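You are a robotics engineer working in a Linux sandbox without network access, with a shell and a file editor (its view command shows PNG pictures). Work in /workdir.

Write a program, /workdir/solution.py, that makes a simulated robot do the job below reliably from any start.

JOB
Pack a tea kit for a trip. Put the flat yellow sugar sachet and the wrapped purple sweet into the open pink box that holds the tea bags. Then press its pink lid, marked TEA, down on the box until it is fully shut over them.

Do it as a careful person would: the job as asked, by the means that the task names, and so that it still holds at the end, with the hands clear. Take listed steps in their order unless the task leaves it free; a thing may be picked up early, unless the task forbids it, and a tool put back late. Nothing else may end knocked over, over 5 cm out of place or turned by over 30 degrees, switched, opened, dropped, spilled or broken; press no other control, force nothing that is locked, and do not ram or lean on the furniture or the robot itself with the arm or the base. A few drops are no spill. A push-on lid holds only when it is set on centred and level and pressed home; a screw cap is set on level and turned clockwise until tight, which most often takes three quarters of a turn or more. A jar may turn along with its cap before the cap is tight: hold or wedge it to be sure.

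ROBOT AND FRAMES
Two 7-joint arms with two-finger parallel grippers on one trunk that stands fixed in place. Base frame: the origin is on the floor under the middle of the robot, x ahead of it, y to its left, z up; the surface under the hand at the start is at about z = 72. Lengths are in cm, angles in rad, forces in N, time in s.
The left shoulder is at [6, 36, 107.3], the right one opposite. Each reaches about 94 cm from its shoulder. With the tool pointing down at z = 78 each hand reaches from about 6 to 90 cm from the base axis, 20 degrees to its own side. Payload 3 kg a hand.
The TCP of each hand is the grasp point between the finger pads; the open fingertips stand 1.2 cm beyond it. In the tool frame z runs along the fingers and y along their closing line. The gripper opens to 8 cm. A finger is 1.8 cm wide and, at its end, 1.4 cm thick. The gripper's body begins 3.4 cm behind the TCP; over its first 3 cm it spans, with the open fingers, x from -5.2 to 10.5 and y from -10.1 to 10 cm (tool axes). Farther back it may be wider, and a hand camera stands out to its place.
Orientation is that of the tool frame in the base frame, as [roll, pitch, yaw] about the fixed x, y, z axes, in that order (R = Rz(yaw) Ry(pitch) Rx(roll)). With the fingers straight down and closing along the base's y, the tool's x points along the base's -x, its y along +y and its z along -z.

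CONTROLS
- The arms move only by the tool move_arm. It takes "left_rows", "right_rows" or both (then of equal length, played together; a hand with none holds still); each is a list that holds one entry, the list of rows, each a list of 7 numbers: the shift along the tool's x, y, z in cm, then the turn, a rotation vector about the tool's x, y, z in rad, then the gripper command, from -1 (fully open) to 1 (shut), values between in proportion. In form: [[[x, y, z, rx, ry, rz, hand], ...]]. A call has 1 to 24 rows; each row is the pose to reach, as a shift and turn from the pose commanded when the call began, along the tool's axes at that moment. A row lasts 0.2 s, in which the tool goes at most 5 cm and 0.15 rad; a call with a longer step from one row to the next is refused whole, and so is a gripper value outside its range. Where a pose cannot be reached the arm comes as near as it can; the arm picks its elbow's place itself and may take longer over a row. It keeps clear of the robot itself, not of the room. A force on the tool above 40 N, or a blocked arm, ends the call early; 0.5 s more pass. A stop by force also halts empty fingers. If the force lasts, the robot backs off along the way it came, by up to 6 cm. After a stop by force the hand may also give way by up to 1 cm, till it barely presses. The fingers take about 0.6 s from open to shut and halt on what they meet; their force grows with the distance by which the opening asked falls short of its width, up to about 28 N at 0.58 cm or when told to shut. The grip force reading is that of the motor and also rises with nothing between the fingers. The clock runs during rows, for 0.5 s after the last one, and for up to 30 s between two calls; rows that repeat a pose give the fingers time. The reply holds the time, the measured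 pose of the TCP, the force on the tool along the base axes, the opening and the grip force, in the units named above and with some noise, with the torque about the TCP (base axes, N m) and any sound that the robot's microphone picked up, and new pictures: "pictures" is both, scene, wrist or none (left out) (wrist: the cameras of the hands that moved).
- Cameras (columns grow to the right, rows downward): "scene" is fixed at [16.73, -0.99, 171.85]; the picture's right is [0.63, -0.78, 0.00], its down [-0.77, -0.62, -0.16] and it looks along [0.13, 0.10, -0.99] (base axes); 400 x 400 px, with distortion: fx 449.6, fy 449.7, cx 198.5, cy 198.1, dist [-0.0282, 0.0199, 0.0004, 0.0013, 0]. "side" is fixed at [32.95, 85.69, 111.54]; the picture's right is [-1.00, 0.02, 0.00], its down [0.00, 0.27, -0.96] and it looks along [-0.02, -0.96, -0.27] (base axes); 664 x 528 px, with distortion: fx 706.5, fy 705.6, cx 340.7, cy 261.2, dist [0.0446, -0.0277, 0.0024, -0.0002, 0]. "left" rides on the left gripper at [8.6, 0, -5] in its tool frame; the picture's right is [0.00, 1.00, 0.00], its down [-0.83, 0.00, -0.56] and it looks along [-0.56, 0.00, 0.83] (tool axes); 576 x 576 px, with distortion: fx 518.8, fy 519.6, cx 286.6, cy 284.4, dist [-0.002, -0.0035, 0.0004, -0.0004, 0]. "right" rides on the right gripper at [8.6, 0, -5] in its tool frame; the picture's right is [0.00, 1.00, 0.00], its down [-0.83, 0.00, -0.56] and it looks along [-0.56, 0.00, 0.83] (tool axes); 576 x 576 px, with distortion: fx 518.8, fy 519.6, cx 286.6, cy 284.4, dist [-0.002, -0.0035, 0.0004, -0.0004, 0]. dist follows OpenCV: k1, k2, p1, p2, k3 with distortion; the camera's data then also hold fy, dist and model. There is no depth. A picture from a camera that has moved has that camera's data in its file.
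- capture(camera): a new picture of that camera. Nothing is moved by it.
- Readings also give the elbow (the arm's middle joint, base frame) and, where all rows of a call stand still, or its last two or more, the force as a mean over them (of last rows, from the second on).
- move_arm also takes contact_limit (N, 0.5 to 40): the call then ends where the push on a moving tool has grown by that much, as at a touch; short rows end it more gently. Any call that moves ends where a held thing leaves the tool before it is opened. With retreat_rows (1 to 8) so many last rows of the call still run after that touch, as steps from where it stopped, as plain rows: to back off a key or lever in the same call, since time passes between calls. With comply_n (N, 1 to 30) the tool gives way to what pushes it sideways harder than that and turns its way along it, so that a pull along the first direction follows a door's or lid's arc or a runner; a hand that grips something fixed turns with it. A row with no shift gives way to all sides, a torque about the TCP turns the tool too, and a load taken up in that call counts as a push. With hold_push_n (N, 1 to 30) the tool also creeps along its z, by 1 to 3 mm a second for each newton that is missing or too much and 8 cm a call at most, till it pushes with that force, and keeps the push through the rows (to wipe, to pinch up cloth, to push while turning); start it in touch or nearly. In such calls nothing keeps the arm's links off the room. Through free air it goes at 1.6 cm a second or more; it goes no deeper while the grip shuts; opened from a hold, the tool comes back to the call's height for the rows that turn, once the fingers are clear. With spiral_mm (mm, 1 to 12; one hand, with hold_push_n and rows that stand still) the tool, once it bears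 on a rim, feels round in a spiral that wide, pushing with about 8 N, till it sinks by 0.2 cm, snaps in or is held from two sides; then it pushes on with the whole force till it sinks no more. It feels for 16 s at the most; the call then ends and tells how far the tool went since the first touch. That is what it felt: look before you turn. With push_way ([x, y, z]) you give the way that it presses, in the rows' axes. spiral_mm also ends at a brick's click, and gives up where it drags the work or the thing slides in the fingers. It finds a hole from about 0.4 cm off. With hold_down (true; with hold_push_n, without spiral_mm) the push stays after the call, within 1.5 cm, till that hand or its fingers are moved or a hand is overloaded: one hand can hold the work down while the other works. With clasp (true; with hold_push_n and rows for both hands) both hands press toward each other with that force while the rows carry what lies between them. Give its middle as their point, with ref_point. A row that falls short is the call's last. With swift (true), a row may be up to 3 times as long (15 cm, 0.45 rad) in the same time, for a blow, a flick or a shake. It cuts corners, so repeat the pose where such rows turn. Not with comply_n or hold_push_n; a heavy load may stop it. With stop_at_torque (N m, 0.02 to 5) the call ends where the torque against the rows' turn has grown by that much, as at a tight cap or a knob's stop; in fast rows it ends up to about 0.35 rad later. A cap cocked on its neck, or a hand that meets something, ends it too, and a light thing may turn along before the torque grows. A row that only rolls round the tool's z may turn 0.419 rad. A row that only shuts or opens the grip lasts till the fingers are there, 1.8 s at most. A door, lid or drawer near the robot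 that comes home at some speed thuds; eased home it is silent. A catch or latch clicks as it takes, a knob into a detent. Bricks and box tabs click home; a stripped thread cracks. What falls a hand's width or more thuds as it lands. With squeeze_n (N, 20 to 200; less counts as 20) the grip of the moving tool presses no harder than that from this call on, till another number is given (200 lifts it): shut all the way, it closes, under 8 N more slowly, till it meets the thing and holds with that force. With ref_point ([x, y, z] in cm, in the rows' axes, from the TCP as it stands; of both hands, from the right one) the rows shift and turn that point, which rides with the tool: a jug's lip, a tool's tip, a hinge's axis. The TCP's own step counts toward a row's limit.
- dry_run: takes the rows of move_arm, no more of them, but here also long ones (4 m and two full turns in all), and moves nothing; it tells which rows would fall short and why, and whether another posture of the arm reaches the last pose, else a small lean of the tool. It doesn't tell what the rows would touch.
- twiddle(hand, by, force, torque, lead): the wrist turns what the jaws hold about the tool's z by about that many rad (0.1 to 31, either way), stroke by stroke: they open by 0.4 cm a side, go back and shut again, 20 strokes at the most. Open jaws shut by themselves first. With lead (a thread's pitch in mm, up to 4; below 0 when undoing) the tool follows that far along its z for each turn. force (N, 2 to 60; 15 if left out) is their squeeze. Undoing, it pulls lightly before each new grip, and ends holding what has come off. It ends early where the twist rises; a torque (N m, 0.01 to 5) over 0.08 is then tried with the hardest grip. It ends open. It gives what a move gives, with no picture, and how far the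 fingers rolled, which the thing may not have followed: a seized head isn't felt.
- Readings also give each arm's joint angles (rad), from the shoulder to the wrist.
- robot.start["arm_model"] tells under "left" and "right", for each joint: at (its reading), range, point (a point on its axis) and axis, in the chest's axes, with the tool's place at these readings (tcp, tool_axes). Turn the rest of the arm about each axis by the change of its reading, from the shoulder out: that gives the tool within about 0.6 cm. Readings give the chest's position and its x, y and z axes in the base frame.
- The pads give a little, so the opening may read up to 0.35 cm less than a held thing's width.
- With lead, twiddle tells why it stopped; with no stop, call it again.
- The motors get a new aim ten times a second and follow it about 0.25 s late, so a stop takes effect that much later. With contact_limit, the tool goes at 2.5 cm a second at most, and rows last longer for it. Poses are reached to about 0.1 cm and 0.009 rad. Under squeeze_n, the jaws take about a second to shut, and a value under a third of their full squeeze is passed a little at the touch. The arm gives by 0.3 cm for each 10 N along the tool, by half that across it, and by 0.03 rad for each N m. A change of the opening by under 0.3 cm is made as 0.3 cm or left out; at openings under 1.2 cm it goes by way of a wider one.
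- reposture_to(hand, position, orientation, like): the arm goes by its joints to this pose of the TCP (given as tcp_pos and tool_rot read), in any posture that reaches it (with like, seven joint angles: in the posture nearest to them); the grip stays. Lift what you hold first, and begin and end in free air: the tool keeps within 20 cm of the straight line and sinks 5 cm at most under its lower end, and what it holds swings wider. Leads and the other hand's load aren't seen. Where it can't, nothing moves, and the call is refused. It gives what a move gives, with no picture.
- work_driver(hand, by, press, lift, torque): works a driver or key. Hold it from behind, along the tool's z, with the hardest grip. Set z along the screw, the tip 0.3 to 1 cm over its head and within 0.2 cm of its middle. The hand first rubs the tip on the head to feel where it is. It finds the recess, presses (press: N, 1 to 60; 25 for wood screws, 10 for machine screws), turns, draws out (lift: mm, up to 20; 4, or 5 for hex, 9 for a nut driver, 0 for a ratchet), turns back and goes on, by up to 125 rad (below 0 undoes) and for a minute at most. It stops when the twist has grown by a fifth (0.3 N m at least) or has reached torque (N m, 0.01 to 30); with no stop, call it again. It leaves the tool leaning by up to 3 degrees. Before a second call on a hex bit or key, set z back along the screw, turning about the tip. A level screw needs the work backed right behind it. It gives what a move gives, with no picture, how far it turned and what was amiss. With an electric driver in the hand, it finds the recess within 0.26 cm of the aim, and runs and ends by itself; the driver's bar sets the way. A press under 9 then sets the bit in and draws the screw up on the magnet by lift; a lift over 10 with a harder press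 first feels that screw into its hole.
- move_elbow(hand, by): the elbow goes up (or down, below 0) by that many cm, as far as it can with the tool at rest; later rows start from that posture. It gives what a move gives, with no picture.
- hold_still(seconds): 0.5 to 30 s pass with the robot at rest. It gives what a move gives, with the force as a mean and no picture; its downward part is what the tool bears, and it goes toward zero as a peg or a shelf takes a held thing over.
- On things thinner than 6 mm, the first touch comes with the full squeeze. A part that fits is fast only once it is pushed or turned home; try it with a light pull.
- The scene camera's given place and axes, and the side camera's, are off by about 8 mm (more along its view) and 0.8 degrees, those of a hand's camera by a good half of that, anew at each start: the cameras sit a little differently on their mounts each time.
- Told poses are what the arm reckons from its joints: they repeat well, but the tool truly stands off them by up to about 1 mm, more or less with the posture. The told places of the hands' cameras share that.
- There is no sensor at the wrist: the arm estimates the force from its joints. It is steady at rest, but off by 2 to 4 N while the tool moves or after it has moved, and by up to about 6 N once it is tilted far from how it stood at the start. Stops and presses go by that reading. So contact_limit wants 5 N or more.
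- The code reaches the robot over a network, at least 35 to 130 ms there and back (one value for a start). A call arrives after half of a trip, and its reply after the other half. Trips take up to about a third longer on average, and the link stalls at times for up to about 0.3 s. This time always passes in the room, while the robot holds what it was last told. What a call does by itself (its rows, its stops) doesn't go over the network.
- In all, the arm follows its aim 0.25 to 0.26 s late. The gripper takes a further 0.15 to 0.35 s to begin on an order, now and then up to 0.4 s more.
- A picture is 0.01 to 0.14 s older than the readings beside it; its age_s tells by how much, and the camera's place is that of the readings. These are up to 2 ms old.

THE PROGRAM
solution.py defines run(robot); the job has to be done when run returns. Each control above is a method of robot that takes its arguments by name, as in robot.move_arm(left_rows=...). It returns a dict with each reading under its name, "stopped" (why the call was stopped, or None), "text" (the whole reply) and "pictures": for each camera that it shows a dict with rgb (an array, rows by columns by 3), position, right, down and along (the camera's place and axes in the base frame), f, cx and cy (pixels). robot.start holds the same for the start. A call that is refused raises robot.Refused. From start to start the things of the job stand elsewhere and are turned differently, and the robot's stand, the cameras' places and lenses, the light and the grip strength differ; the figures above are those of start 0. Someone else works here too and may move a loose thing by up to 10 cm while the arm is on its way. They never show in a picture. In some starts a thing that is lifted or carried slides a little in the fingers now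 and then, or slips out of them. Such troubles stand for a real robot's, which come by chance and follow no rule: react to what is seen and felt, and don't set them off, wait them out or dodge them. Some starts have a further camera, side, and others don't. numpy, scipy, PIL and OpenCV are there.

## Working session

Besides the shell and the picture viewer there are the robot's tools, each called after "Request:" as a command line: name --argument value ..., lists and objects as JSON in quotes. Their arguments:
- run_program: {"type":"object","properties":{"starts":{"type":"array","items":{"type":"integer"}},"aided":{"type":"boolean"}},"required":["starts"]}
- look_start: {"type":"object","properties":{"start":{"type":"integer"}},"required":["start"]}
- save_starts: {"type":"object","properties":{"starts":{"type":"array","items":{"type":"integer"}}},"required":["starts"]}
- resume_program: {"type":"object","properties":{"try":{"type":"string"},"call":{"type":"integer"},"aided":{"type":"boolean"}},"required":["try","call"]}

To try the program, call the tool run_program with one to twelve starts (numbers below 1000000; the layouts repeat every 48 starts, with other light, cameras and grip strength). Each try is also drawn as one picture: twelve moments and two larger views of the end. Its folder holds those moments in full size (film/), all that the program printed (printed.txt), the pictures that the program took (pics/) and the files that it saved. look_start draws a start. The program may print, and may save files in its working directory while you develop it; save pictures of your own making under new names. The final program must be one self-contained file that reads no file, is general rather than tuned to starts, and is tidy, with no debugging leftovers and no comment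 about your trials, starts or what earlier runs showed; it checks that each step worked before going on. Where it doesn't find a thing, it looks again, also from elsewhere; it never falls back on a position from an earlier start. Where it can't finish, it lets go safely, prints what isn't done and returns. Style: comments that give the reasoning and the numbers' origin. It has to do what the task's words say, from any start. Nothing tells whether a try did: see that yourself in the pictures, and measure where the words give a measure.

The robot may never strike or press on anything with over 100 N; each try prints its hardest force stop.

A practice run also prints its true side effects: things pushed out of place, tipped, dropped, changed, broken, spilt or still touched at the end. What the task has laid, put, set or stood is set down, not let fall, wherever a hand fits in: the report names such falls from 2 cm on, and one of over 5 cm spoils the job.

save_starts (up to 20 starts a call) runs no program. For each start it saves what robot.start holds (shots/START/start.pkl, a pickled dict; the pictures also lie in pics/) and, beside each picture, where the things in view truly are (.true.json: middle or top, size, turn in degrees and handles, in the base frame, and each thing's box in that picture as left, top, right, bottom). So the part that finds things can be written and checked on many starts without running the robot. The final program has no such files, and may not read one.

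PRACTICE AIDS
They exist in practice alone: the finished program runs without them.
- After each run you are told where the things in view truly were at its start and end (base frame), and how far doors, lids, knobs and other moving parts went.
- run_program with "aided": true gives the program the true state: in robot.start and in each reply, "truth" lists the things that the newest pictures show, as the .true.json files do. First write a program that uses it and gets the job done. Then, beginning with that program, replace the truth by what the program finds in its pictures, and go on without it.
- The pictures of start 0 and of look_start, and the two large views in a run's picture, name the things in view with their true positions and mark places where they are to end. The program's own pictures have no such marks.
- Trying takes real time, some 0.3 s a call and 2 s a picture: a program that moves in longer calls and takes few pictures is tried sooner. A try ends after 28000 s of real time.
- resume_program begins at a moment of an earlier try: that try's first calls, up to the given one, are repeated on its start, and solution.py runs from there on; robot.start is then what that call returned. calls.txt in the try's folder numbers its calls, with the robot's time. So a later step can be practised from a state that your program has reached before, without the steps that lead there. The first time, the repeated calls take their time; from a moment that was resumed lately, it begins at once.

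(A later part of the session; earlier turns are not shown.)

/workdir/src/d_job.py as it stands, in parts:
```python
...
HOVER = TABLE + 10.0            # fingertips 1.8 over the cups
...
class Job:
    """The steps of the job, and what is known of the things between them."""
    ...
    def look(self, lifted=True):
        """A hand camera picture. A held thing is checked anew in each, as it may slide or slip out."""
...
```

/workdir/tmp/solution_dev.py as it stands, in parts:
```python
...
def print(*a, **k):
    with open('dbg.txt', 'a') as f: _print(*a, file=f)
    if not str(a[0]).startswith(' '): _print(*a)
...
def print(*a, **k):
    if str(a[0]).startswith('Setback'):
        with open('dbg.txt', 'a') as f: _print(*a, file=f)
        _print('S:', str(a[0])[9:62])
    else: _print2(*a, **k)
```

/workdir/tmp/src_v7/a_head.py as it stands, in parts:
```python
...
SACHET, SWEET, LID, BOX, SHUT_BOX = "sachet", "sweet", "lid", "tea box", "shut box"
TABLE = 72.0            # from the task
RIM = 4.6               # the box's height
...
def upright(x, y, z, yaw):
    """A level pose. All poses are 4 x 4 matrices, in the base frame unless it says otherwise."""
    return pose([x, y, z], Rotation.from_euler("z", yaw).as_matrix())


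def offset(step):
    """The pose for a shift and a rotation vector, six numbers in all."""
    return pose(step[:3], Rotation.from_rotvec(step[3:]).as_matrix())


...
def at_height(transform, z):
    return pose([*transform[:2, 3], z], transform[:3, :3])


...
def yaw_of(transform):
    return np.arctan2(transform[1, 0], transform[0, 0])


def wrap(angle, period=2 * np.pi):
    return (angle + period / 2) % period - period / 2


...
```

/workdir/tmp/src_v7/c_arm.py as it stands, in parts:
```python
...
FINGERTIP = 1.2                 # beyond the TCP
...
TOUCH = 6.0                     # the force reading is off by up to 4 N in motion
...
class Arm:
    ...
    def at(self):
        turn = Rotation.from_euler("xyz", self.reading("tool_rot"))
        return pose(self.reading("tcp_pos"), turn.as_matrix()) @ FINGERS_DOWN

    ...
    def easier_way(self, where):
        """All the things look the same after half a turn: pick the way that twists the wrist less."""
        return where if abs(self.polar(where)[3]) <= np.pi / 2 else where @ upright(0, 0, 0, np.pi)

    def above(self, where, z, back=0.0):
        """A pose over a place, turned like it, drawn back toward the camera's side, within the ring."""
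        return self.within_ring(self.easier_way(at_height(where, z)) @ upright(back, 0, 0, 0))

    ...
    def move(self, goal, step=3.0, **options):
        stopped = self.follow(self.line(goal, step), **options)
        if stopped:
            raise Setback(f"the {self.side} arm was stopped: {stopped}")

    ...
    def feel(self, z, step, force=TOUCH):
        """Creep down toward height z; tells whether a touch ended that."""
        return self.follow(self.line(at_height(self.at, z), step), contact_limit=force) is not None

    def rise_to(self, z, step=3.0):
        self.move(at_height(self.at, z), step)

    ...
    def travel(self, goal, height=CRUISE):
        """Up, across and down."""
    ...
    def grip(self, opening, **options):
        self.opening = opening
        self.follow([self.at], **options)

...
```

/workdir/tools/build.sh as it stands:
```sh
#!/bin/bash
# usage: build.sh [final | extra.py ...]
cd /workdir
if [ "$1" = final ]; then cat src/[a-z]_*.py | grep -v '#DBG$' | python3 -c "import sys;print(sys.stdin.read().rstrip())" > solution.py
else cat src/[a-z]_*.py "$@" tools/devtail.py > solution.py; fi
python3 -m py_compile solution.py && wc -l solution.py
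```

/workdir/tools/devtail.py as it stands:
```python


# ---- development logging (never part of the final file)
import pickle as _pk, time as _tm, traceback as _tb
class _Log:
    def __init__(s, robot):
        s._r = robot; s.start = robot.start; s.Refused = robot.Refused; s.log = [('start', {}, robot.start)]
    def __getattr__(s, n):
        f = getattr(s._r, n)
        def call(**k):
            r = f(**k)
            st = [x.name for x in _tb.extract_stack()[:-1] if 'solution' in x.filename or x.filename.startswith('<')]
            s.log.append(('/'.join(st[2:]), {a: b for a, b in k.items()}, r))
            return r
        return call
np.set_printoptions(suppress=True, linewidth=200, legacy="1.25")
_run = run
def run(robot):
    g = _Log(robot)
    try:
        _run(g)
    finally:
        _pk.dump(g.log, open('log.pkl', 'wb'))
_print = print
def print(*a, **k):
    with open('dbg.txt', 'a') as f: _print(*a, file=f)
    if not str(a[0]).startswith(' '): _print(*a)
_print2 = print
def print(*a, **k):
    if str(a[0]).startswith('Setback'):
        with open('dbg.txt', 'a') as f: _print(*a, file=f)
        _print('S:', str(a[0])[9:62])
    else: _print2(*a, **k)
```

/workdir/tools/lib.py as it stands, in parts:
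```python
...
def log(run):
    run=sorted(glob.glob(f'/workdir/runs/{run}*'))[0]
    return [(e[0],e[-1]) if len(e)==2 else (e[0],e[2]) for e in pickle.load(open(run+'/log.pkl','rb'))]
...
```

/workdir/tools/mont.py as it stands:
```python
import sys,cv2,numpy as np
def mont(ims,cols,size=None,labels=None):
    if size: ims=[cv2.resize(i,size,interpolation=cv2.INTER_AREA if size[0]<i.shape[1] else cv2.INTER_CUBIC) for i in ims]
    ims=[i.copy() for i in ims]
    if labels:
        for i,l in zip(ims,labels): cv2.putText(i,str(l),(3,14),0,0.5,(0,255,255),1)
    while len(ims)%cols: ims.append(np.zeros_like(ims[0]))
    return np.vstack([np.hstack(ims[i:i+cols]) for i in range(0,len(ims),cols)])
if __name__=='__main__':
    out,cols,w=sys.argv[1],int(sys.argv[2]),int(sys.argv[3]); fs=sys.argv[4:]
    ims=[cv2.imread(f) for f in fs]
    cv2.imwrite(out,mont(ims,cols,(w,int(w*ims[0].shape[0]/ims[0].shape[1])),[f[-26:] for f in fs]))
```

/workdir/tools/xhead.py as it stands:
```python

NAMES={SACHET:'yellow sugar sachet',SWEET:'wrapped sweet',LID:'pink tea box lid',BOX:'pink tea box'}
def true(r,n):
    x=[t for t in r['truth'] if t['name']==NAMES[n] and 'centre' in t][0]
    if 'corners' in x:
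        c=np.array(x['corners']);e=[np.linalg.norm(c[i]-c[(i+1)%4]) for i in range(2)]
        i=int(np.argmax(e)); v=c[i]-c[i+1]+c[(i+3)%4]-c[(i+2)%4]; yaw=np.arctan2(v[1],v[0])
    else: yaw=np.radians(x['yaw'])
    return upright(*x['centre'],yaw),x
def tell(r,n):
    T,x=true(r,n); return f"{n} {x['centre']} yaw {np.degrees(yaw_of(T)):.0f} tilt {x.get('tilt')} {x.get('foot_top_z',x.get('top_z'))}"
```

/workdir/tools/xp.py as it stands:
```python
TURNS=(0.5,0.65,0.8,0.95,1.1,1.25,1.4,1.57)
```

View /workdir/tmp/a.png

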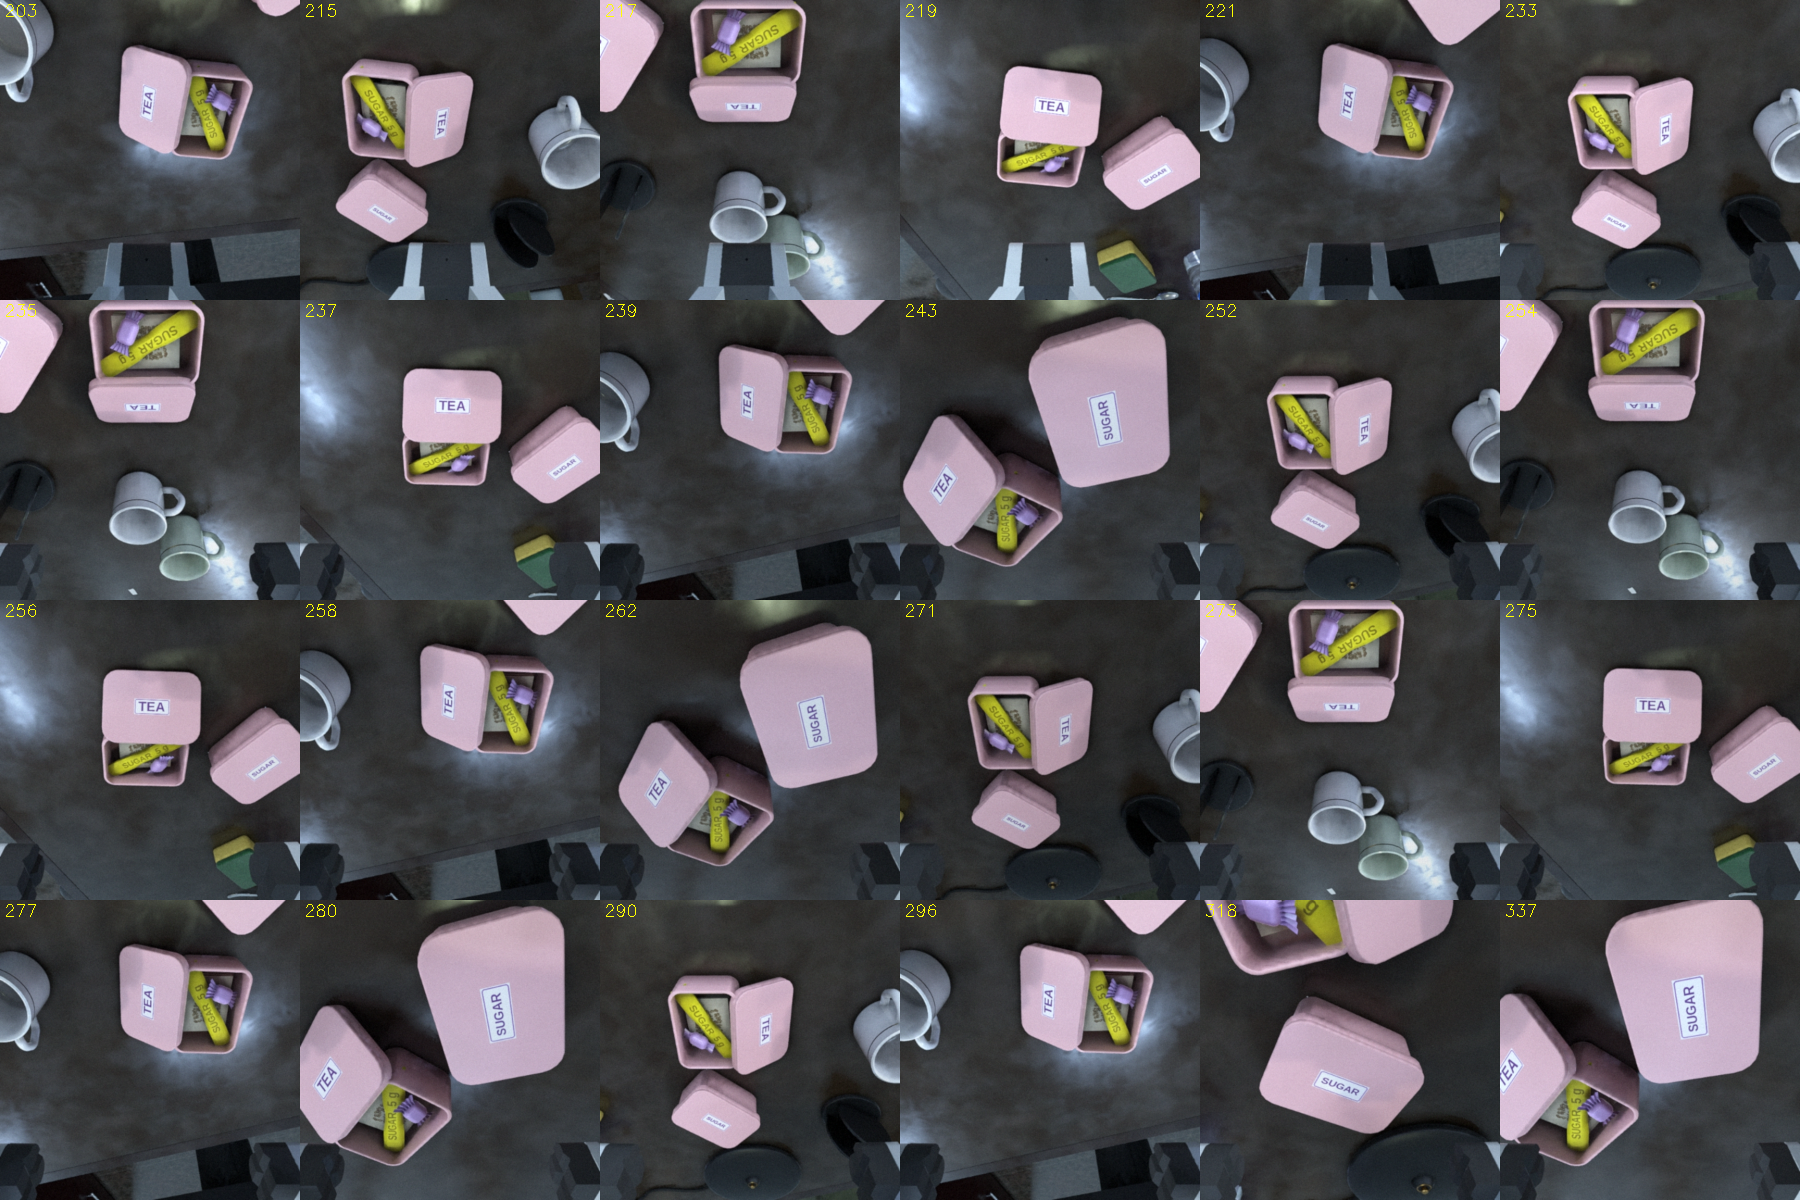

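```bash
cd /workdir; grep -l "RADII" tools/x*.py; cat $(grep -l "RADII" tools/x*.py | grep -v xp.py | tail -1); sed -n 1,12p tools/x1.py
```

```text
tools/x4.py

def run(robot):
    job=Job(robot); job.find(BOX); job.find(SACHET); job.find(SWEET); job.contents=None; job.is_packed(SACHET)
    rng=np.random.default_rng(int(abs(robot.start['left_tcp_pos'][0]*100))+SEED)
    for k in range(COUNT):
        n0=len(robot.log)
        if k and NAME!=LID and job.is_packed(NAME): print('packed')
        if not job.insist(job.fetch,NAME): print('FAILED',tell(job.arm.reply,NAME)); break
        print(k,'held after',len(robot.log)-n0,'calls; box',np.round(job.places[BOX][:2,3],1))
        a=job.arm; box=job.places[BOX]
        r=rng.uniform(*RADII); 
        while True:
            t=rng.uniform(-np.pi,np.pi); xy=box[:2,3]+r*np.array([np.cos(t),np.sin(t)])
            if np.cos(t)>-0.2 and a.room(xy)>0: break
        yaw=yaw_of(box)+(rng.normal(0,0.1+0.06*r))+(0.52 if NAME==SACHET else 0)
        try:
            job.carry_to(upright(*xy,TABLE,yaw)); w=a.opening; z=a.at[2,3]
            a.grip(min(a.width+1,8)); a.grip(w)
        except Setback as e: print('slip',e)
        job.recover(); a.travel(a.above(upright(*xy,72,yaw),95)); a.look(); T,x=true(a.reply,NAME); rel=np.linalg.inv(box)@T
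        print('DROP',k,'r %.1f z %.1f'%(r,z),tell(a.reply,NAME),'rel',rel[:2,3].round(1),round(np.degrees(wrap(yaw_of(rel),np.pi))),'call',len(robot.log))
        if (x.get('tilt') or 0)>80 and NAME==LID: break
    job.insist(job.use,None)

def run(robot):
    L,R=Arm(robot,'left'),Arm(robot,'right')
    L.park(); R.park()
    robot.capture(camera='scene')
    T={t['name']:t for t in robot.start['truth'] if 'centre' in t}
    b=T['pink tea box']['centre']; l=T['pink tea box lid']['centre']
    a=L
    g=a.easier_way(upright(b[0],b[1],86,0.3)); a.travel(g)
    rng=np.random.default_rng(0)
    def raw(d,n=1,**k):
        p0=a.at
```

```bash
cd /workdir; grep mount runs/049_start5005/dbg.txt; cat > tools/x11.py <<'E'

def resumed(robot):
    robot.start=dict(robot.start); robot.start['pictures']={s:robot.capture(camera=s)['pictures'][s] for s in ('left','right')}
    job=Job(robot)
    for a in job.arms:
        a.mount=offset(np.array(MOUNTS[a.side])); a.calibrated=True
    return job
def state(job,tag):
    a=job.arm; a.travel(a.above(job.places[BOX],95,5.0)); a.look()
    B,b=true(a.reply,BOX); T,x=true(a.reply,LID); rel=np.linalg.inv(B)@T
    print(tag,'box',b['centre'],b['yaw'],b['tilt'],'lid rel',rel[:2,3].round(1),round(np.degrees(wrap(yaw_of(rel),np.pi))),'z',x['centre'][2],'tilt',x['tilt'],x['foot_top_z'])
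    return B,T,x
def run(robot):
    job=resumed(robot); a=job.arms[0]; job.arm=a; a.grip(0.0)
    job.places[BOX]=upright(60.5,-3.4,72,np.radians(-10))
    for k in range(3):
        B,T,x=state(job,'state')
        if x['tilt']<5: break
        job.places[BOX]=B=at_height(B,72)
        d=(T-B)[:2,3]; way=upright(*B[:2,3],TABLE+RIM+0.25+FINGERTIP,np.arctan2(d[1],d[0])); first=a.easier_way(way)
        a.travel(at_height(first,HOVER),HOVER); a.feel(first[2,3],0.3)
        last=first.copy(); last[:2,3]+=d
        a.move(last,0.3,contact_limit=TOUCH); a.rise_to(HOVER)
E
python3 - <<'E'
import re
t=open('/workdir/runs/049_start5005/dbg.txt').read()
open('/workdir/tools/xp.py','w').write('MOUNTS={'+','.join(f"'{m[1]}':[{m[2]}]" for m in re.finditer(r'mount (\w+) \[([^\]]*)\]',t))+'}\n')
E
tools/build.sh tools/xp.py tools/xhead.py tools/x11.py
```

```text
  mount left [9.03893, -0.06783, 5.05585, 1.87688, -1.87521, -0.57835]
  mount right [8.47902, -0.28549, 5.83755, 1.88814, -1.87674, -0.56886]
1339 solution.py
```

Request:
resume_program --try "048_start5005" --call 145 --aided true

```text
start 5005: the program ran to its end; ended at 316 s after 23 calls; force stops 0; side effects: tea box was pushed out of place; picture: runs/050_start5005/film.png
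truly, at the start (base frame, cm): yellow sugar sachet middle [55.0, -15.0, 72.3]; pink tea box top [60.5, -3.4, 72.3], turned -10.0 degrees; wrapped sweet middle [54.2, -27.3, 72.5], turned 98.0 degrees; pink tea box middle [60.5, -3.4, 74.3], turned -10.0 degrees; gold-banded cup middle [69.2, 22.8, 75.5], turned 165.0 degrees; gold-banded cup middle [71.6, 12.6, 75.5], turned 175.0 degrees; pink tea box lid middle [54.0, 24.0, 72.5], turned -90.0 degrees; small paper scrap middle [85.4, 37.7, 72.1], its own corners [[84.9, 38.8, 72.1], [84.9, 36.6, 72.1], [85.9, 36.6, 72.1], [85.9, 38.8, 72.0]], 100% lying open; tea bag middle [60.5, -3.4, 74.4]; tea bag middle [60.5, -3.4, 73.6]; black napkin holder middle [87.5, 6.5, 75.7], turned -140.0 degrees; tea bag middle [60.5, -3.4, 72.8]; sponge middle [72.0, -33.0, 73.6]; pink sugar box lid middle [76.5, -10.0, 76.5], turned 28.0 degrees; water bottle middle [85.0, -36.0, 82.6], turned -90.0 degrees; pink sugar box middle [76.5, -10.0, 74.3], turned 28.0 degrees
truly, at the end (base frame, cm): yellow sugar sachet middle [62.4, 8.0, 75.1]; pink tea box top [62.5, 8.1, 72.3], turned -14.0 degrees; wrapped sweet middle [63.7, 6.5, 75.3], turned 52.0 degrees; pink tea box middle [62.5, 8.1, 74.3], turned -14.0 degrees; tea bag middle [62.5, 8.0, 74.3]; pink tea box lid middle [63.8, 13.7, 74.6], turned -14.0 degrees; tea bag middle [62.5, 8.1, 73.6]; tea bag middle [62.5, 8.1, 72.8]; gold-banded cup middle [72.1, 13.5, 75.5], turned 161.0 degrees; gold-banded cup middle [69.2, 22.8, 75.5], turned 165.0 degrees; pink sugar box lid middle [76.5, -10.0, 76.5], turned 28.0 degrees; pink sugar box middle [76.5, -10.0, 74.3], turned 28.0 degrees; black napkin holder middle [87.5, 6.5, 75.7], turned -140.0 degrees; black kettle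 base middle [96.5, -13.0, 73.2], turned -90.0 degrees; sponge middle [72.0, -33.0, 73.6]
truly, parts that move: kettle base contact slides from 0 (shut) to 4 (open) mm: -0 at the start, -0 to -0 on the way, -0 at the end
state box [60.5, -3.4, 74.3] -10.0 0 lid rel [-0.   5.8] 0 z 74.6 tilt 36 [72.0, 77.2]
state box [61.2, 0.4, 74.3] -10.0 0 lid rel [-0.   5.8] 0 z 74.6 tilt 36 [72.0, 77.2]
state box [61.9, 4.2, 74.3] -10.0 0 lid rel [-0.   5.8] 0 z 74.6 tilt 36 [72.0, 77.2]
```

```bash
cd /workdir; python3 - <<'E'
t=open('tools/x11.py').read()
t=t[:t.index('def run(robot)')]
open('tools/xres.py','w').write(t)
open('tools/x11.py','w').write('''
def run(robot):
    job=resumed(robot); a=job.arms[0]; job.arm=a; a.grip(0.0)
    job.places[BOX]=upright(60.5,-3.4,72,np.radians(-10))
    for k in range(2):
        B,T,x=state(job,'state')
        if x['tilt']<5: break
        job.places[BOX]=B=at_height(B,72)
        if MODE=='in':
            P=lambda y,z: a.easier_way(B@upright(1.0,y,z+FINGERTIP,np.pi/2))
            a.travel(at_height(P(0.8,0),HOVER),HOVER); print(a.feel(P(0,3.75)[2,3],0.2),a.at[2,3]-TABLE-FINGERTIP)
            z=a.at[2,3]-TABLE-FINGERTIP
            for y,z,s in ((1.9,z,0.2),(2.3,4.75,0.1),(3.3,4.75,0.15),(5.8,4.75,0.3)):
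                a.move(P(y,z),s,contact_limit=TOUCH); a.look(); print(' ',y,z,tell(a.reply,LID),true(a.reply,BOX)[1]['centre'])
        else:
            sg=1 if k==0 else -1
            P=lambda x,z: a.easier_way(B@upright(sg*x,5.5,z+FINGERTIP,0))
            a.travel(at_height(P(7,0),HOVER),HOVER); print(a.feel(P(0,1.6)[2,3],0.3),a.at[2,3]-TABLE-FINGERTIP)
            for x,z,s in ((5.7,1.6,0.2),(4.7,2.6,0.1),(3.7,3.2,0.15),(0.7,3.2,0.3)):
                a.move(P(x,z),s,contact_limit=TOUCH); a.look(); print(' ',x,z,tell(a.reply,LID),true(a.reply,BOX)[1]['centre'])
        a.rise_to(HOVER)
    state(job,'end')
''')
E
echo "MODE='in'" > tools/xq.py; tools/build.sh tools/xp.py tools/xq.py tools/xhead.py tools/xres.py tools/x11.py; sed -i 's/if not str(a\[0\]).startswith(. .): _print(\*a)/&/' tools/devtail.py
```

```text
1351 solution.py
```

Request:
resume_program --try "048_start5005" --call 145 --aided true

```text
start 5005: the program ran to its end; ended at 324 s after 35 calls; force stops 0; side effects: tea box was pushed out of place; picture: runs/051_start5005/film.png
truly, at the start (base frame, cm): yellow sugar sachet middle [55.0, -15.0, 72.3]; pink tea box top [60.5, -3.4, 72.3], turned -10.0 degrees; wrapped sweet middle [54.2, -27.3, 72.5], turned 98.0 degrees; pink tea box middle [60.5, -3.4, 74.3], turned -10.0 degrees; gold-banded cup middle [69.2, 22.8, 75.5], turned 165.0 degrees; gold-banded cup middle [71.6, 12.6, 75.5], turned 175.0 degrees; pink tea box lid middle [54.0, 24.0, 72.5], turned -90.0 degrees; small paper scrap middle [85.4, 37.7, 72.1], its own corners [[84.9, 38.8, 72.1], [84.9, 36.6, 72.1], [85.9, 36.6, 72.1], [85.9, 38.8, 72.0]], 100% lying open; tea bag middle [60.5, -3.4, 74.4]; tea bag middle [60.5, -3.4, 73.6]; black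 napkin holder middle [87.5, 6.5, 75.7], turned -140.0 degrees; tea bag middle [60.5, -3.4, 72.8]; sponge middle [72.0, -33.0, 73.6]; pink sugar box lid middle [76.5, -10.0, 76.5], turned 28.0 degrees; water bottle middle [85.0, -36.0, 82.6], turned -90.0 degrees; pink sugar box middle [76.5, -10.0, 74.3], turned 28.0 degrees
truly, at the end (base frame, cm): yellow sugar sachet middle [61.9, 4.4, 75.1]; pink tea box top [61.9, 4.4, 72.3], turned -8.0 degrees; wrapped sweet middle [65.3, 3.0, 73.3], turned 82.0 degrees; pink tea box middle [61.9, 4.4, 74.3], turned -8.0 degrees; tea bag middle [61.9, 4.5, 74.3]; tea bag middle [61.9, 4.5, 73.6]; pink tea box lid middle [62.7, 10.1, 74.6], turned -8.0 degrees; tea bag middle [61.9, 4.5, 72.8]; gold-banded cup middle [71.6, 12.6, 75.5], turned 175.0 degrees; pink sugar box lid middle [76.5, -10.0, 76.5], turned 28.0 degrees; pink sugar box middle [76.5, -10.0, 74.3], turned 28.0 degrees; gold-banded cup middle [69.2, 22.8, 75.5], turned 165.0 degrees; black napkin holder middle [87.5, 6.5, 75.7], turned -140.0 degrees; sponge middle [72.0, -33.0, 73.6]
state box [60.5, -3.4, 74.3] -10.0 0 lid rel [-0.   5.8] 0 z 74.6 tilt 36 [72.0, 77.2]
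False 3.7899999999999947
state box [61.3, 0.5, 74.3] -9.0 0 lid rel [-0.1  5.8] 0 z 74.6 tilt 36 [72.0, 77.2]
False 3.7500000000000027
end box [61.9, 4.4, 74.3] -8.0 0 lid rel [-0.   5.8] 0 z 74.6 tilt 36 [72.0, 77.2]
```

```bash
cd /workdir; cat runs/051_*/dbg.txt; echo "MODE='side'" > tools/xq.py; tools/build.sh tools/xp.py tools/xq.py tools/xhead.py tools/xres.py tools/x11.py
```

```text
state box [60.5, -3.4, 74.3] -10.0 0 lid rel [-0.   5.8] 0 z 74.6 tilt 36 [72.0, 77.2]
False 3.7899999999999947
  1.9 3.7899999999999947 lid [61.5, 2.6, 74.6] yaw -9 tilt 36 [72.0, 77.3] [60.5, -3.1, 74.3]
  2.3 4.75 lid [61.6, 2.8, 74.6] yaw -9 tilt 36 [72.0, 77.2] [60.6, -2.9, 74.3]
  3.3 4.75 lid [61.8, 3.7, 74.6] yaw -9 tilt 36 [72.0, 77.2] [60.8, -2.0, 74.3]
  5.8 4.75 lid [62.1, 6.2, 74.6] yaw -9 tilt 36 [72.0, 77.2] [61.3, 0.5, 74.3]
state box [61.3, 0.5, 74.3] -9.0 0 lid rel [-0.1  5.8] 0 z 74.6 tilt 36 [72.0, 77.2]
False 3.7500000000000027
  1.9 3.7500000000000027 lid [62.2, 6.5, 74.6] yaw -8 tilt 36 [72.0, 77.2] [61.3, 0.8, 74.3]
  2.3 4.75 lid [62.2, 6.7, 74.6] yaw -8 tilt 36 [72.0, 77.3] [61.3, 1.0, 74.3]
  3.3 4.75 lid [62.3, 7.7, 74.6] yaw -8 tilt 36 [72.0, 77.2] [61.5, 1.9, 74.3]
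  5.8 4.75 lid [62.7, 10.1, 74.6] yaw -8 tilt 36 [72.0, 77.2] [61.9, 4.4, 74.3]
end box [61.9, 4.4, 74.3] -8.0 0 lid rel [-0.   5.8] 0 z 74.6 tilt 36 [72.0, 77.2]
1351 solution.py
```

Request:
resume_program --try "048_start5005" --call 145 --aided true

```text
start 5005: the program ran to its end; ended at 318 s after 33 calls; force stops 0; side effects: none; picture: runs/052_start5005/film.png
truly, at the start (base frame, cm): yellow sugar sachet middle [55.0, -15.0, 72.3]; pink tea box top [60.5, -3.4, 72.3], turned -10.0 degrees; wrapped sweet middle [54.2, -27.3, 72.5], turned 98.0 degrees; pink tea box middle [60.5, -3.4, 74.3], turned -10.0 degrees; gold-banded cup middle [69.2, 22.8, 75.5], turned 165.0 degrees; gold-banded cup middle [71.6, 12.6, 75.5], turned 175.0 degrees; pink tea box lid middle [54.0, 24.0, 72.5], turned -90.0 degrees; small paper scrap middle [85.4, 37.7, 72.1], its own corners [[84.9, 38.8, 72.1], [84.9, 36.6, 72.1], [85.9, 36.6, 72.1], [85.9, 38.8, 72.0]], 100% lying open; tea bag middle [60.5, -3.4, 74.4]; tea bag middle [60.5, -3.4, 73.6]; black napkin holder middle [87.5, 6.5, 75.7], turned -140.0 degrees; tea bag middle [60.5, -3.4, 72.8]; sponge middle [72.0, -33.0, 73.6]; pink sugar box lid middle [76.5, -10.0, 76.5], turned 28.0 degrees; water bottle middle [85.0, -36.0, 82.6], turned -90.0 degrees; pink sugar box middle [76.5, -10.0, 74.3], turned 28.0 degrees
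truly, at the end (base frame, cm): yellow sugar sachet middle [60.5, -3.8, 75.1]; pink tea box top [60.5, -3.8, 72.3], turned -9.0 degrees; wrapped sweet middle [61.9, -5.1, 75.4], turned 52.0 degrees; pink tea box middle [60.5, -3.8, 74.3], turned -9.0 degrees; tea bag middle [60.5, -3.8, 74.3]; tea bag middle [60.5, -3.8, 73.6]; pink tea box lid middle [61.9, 1.8, 74.6], turned -9.0 degrees; tea bag middle [60.5, -3.8, 72.8]; pink sugar box lid middle [76.5, -10.0, 76.5], turned 28.0 degrees; gold-banded cup middle [71.6, 12.6, 75.5], turned 174.0 degrees; pink sugar box middle [76.5, -10.0, 74.3], turned 28.0 degrees; gold-banded cup middle [69.2, 22.8, 75.5], turned 165.0 degrees; sponge middle [72.0, -33.0, 73.6]; black napkin holder middle [87.5, 6.5, 75.7], turned -140.0 degrees
state box [60.5, -3.4, 74.3] -10.0 0 lid rel [-0.   5.8] 0 z 74.6 tilt 36 [72.0, 77.2]
True 2.2500000000000027
state box [56.8, -3.5, 74.3] 5.0 0 lid rel [-0.5  5.8] 0 z 74.6 tilt 36 [72.0, 77.2]
False 1.6400000000000035
end box [60.5, -3.8, 74.3] -9.0 0 lid rel [0.5 5.8] 0 z 74.6 tilt 36 [72.0, 77.2]
```

```bash
cd /workdir; cat runs/052_*/dbg.txt
```

```text
state box [60.5, -3.4, 74.3] -10.0 0 lid rel [-0.   5.8] 0 z 74.6 tilt 36 [72.0, 77.2]
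True 2.2500000000000027
  5.7 1.6 lid [61.2, 2.3, 74.6] yaw -10 tilt 36 [72.0, 77.2] [60.4, -3.4, 74.3]
  4.7 2.6 lid [60.2, 2.4, 74.6] yaw -8 tilt 36 [72.0, 77.2] [60.0, -3.4, 74.3]
  3.7 3.2 lid [59.2, 2.4, 74.6] yaw -4 tilt 36 [72.0, 77.2] [59.2, -3.4, 74.3]
  0.7 3.2 lid [55.9, 2.2, 74.6] yaw 4 tilt 36 [72.0, 77.2] [56.9, -3.5, 74.3]
state box [56.8, -3.5, 74.3] 5.0 0 lid rel [-0.5  5.8] 0 z 74.6 tilt 36 [72.0, 77.2]
False 1.6400000000000035
  5.7 1.6 lid [56.6, 2.3, 74.6] yaw 5 tilt 36 [72.0, 77.2] [56.9, -3.5, 74.3]
  4.7 2.6 lid [57.6, 2.3, 74.6] yaw 3 tilt 36 [72.0, 77.2] [57.4, -3.5, 74.3]
  3.7 3.2 lid [58.6, 2.3, 74.6] yaw 0 tilt 36 [72.0, 77.2] [58.1, -3.5, 74.3]
  0.7 3.2 lid [61.9, 1.8, 74.6] yaw -9 tilt 36 [72.0, 77.2] [60.5, -3.8, 74.3]
end box [60.5, -3.8, 74.3] -9.0 0 lid rel [0.5 5.8] 0 z 74.6 tilt 36 [72.0, 77.2]
```

```bash
cd /workdir/tools; cat > slips.py <<'E'
from lib import *
n=0;out=[]
for run in sorted(glob.glob('/workdir/runs/0[2-4]*')):
    src=open(run+'/solution.py').read()
    if src.count('def run(')>2 or not glob.glob(run+'/log.pkl'): continue
    try: L=pickle.load(open(run+'/log.pkl','rb'))
    except Exception: continue
    if 'truth' not in L[0][-1] or len(L[0])<3: continue
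    n+=1
    for i,(w,k,r) in enumerate(L):
        if 'left the tool' in (r.get('stopped') or '') and 'shut' in w:
            for w2,k2,r2 in L[i+1:i+25]:
                T={t['name']:t for t in r2.get('truth',[]) if 'centre' in t}
                if 'find' in w2 and r2.get('pictures') and 'pink tea box lid' in T:
                    l=T['pink tea box lid']; b=[t for t in L[0][2]['truth'] if t['name']=='pink tea box' and 'centre' in t][0]
                    rel=np.linalg.inv(upright(*b['centre'],np.radians(b['yaw'])))@upright(*l['centre'],np.radians(l['yaw']))
                    out.append(f"{run[14:]} {w.split('/')[-4] if 'carry' not in w else 'carry'} {rel[:2,3].round(1)} {np.degrees(wrap(yaw_of(rel),np.pi)):.0f} z{l['centre'][2]} t{l['tilt']}"); break
print(n,len(out)); print(' | '.join(out))
E
python3 slips.py
```

```text
136 5
028_start20 carry [-8.2 14.1] -18 z72.5 t0 | 028_start20 carry [-8.9 12.1] -4 z72.5 t0 | 041_start213 pick [ 26.8 -11.5] -1 z72.5 t0 | 041_start213 carry [13.1 -8.6] -88 z72.5 t0 | 045_start8 carry [-12.5  -0.7] -52 z72.5 t0
```

```bash
cd /workdir; ls; cat tools/build.sh; wc -l src/*.py tmp/final_v3.py solution.py; ls runs | tail -8
```

```text
__pycache__
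pics
runs
shots
solution.py
src
start0
tmp
tools
#!/bin/bash
# usage: build.sh [final | extra.py ...]
cd /workdir
if [ "$1" = final ]; then cat src/[a-z]_*.py | grep -v '#DBG$' | python3 -c "import sys;print(sys.stdin.read().rstrip())" > solution.py
else cat src/[a-z]_*.py "$@" tools/devtail.py > solution.py; fi
python3 -m py_compile solution.py && wc -l solution.py
   101 src/a_head.py
   429 src/b_vision.py
   206 src/c_arm.py
   535 src/d_job.py
  1246 tmp/final_v3.py
  1351 solution.py
  3868 total
048_start3003
048_start4004
048_start5005
048_start6006
049_start5005
050_start5005
051_start5005
052_start5005
```

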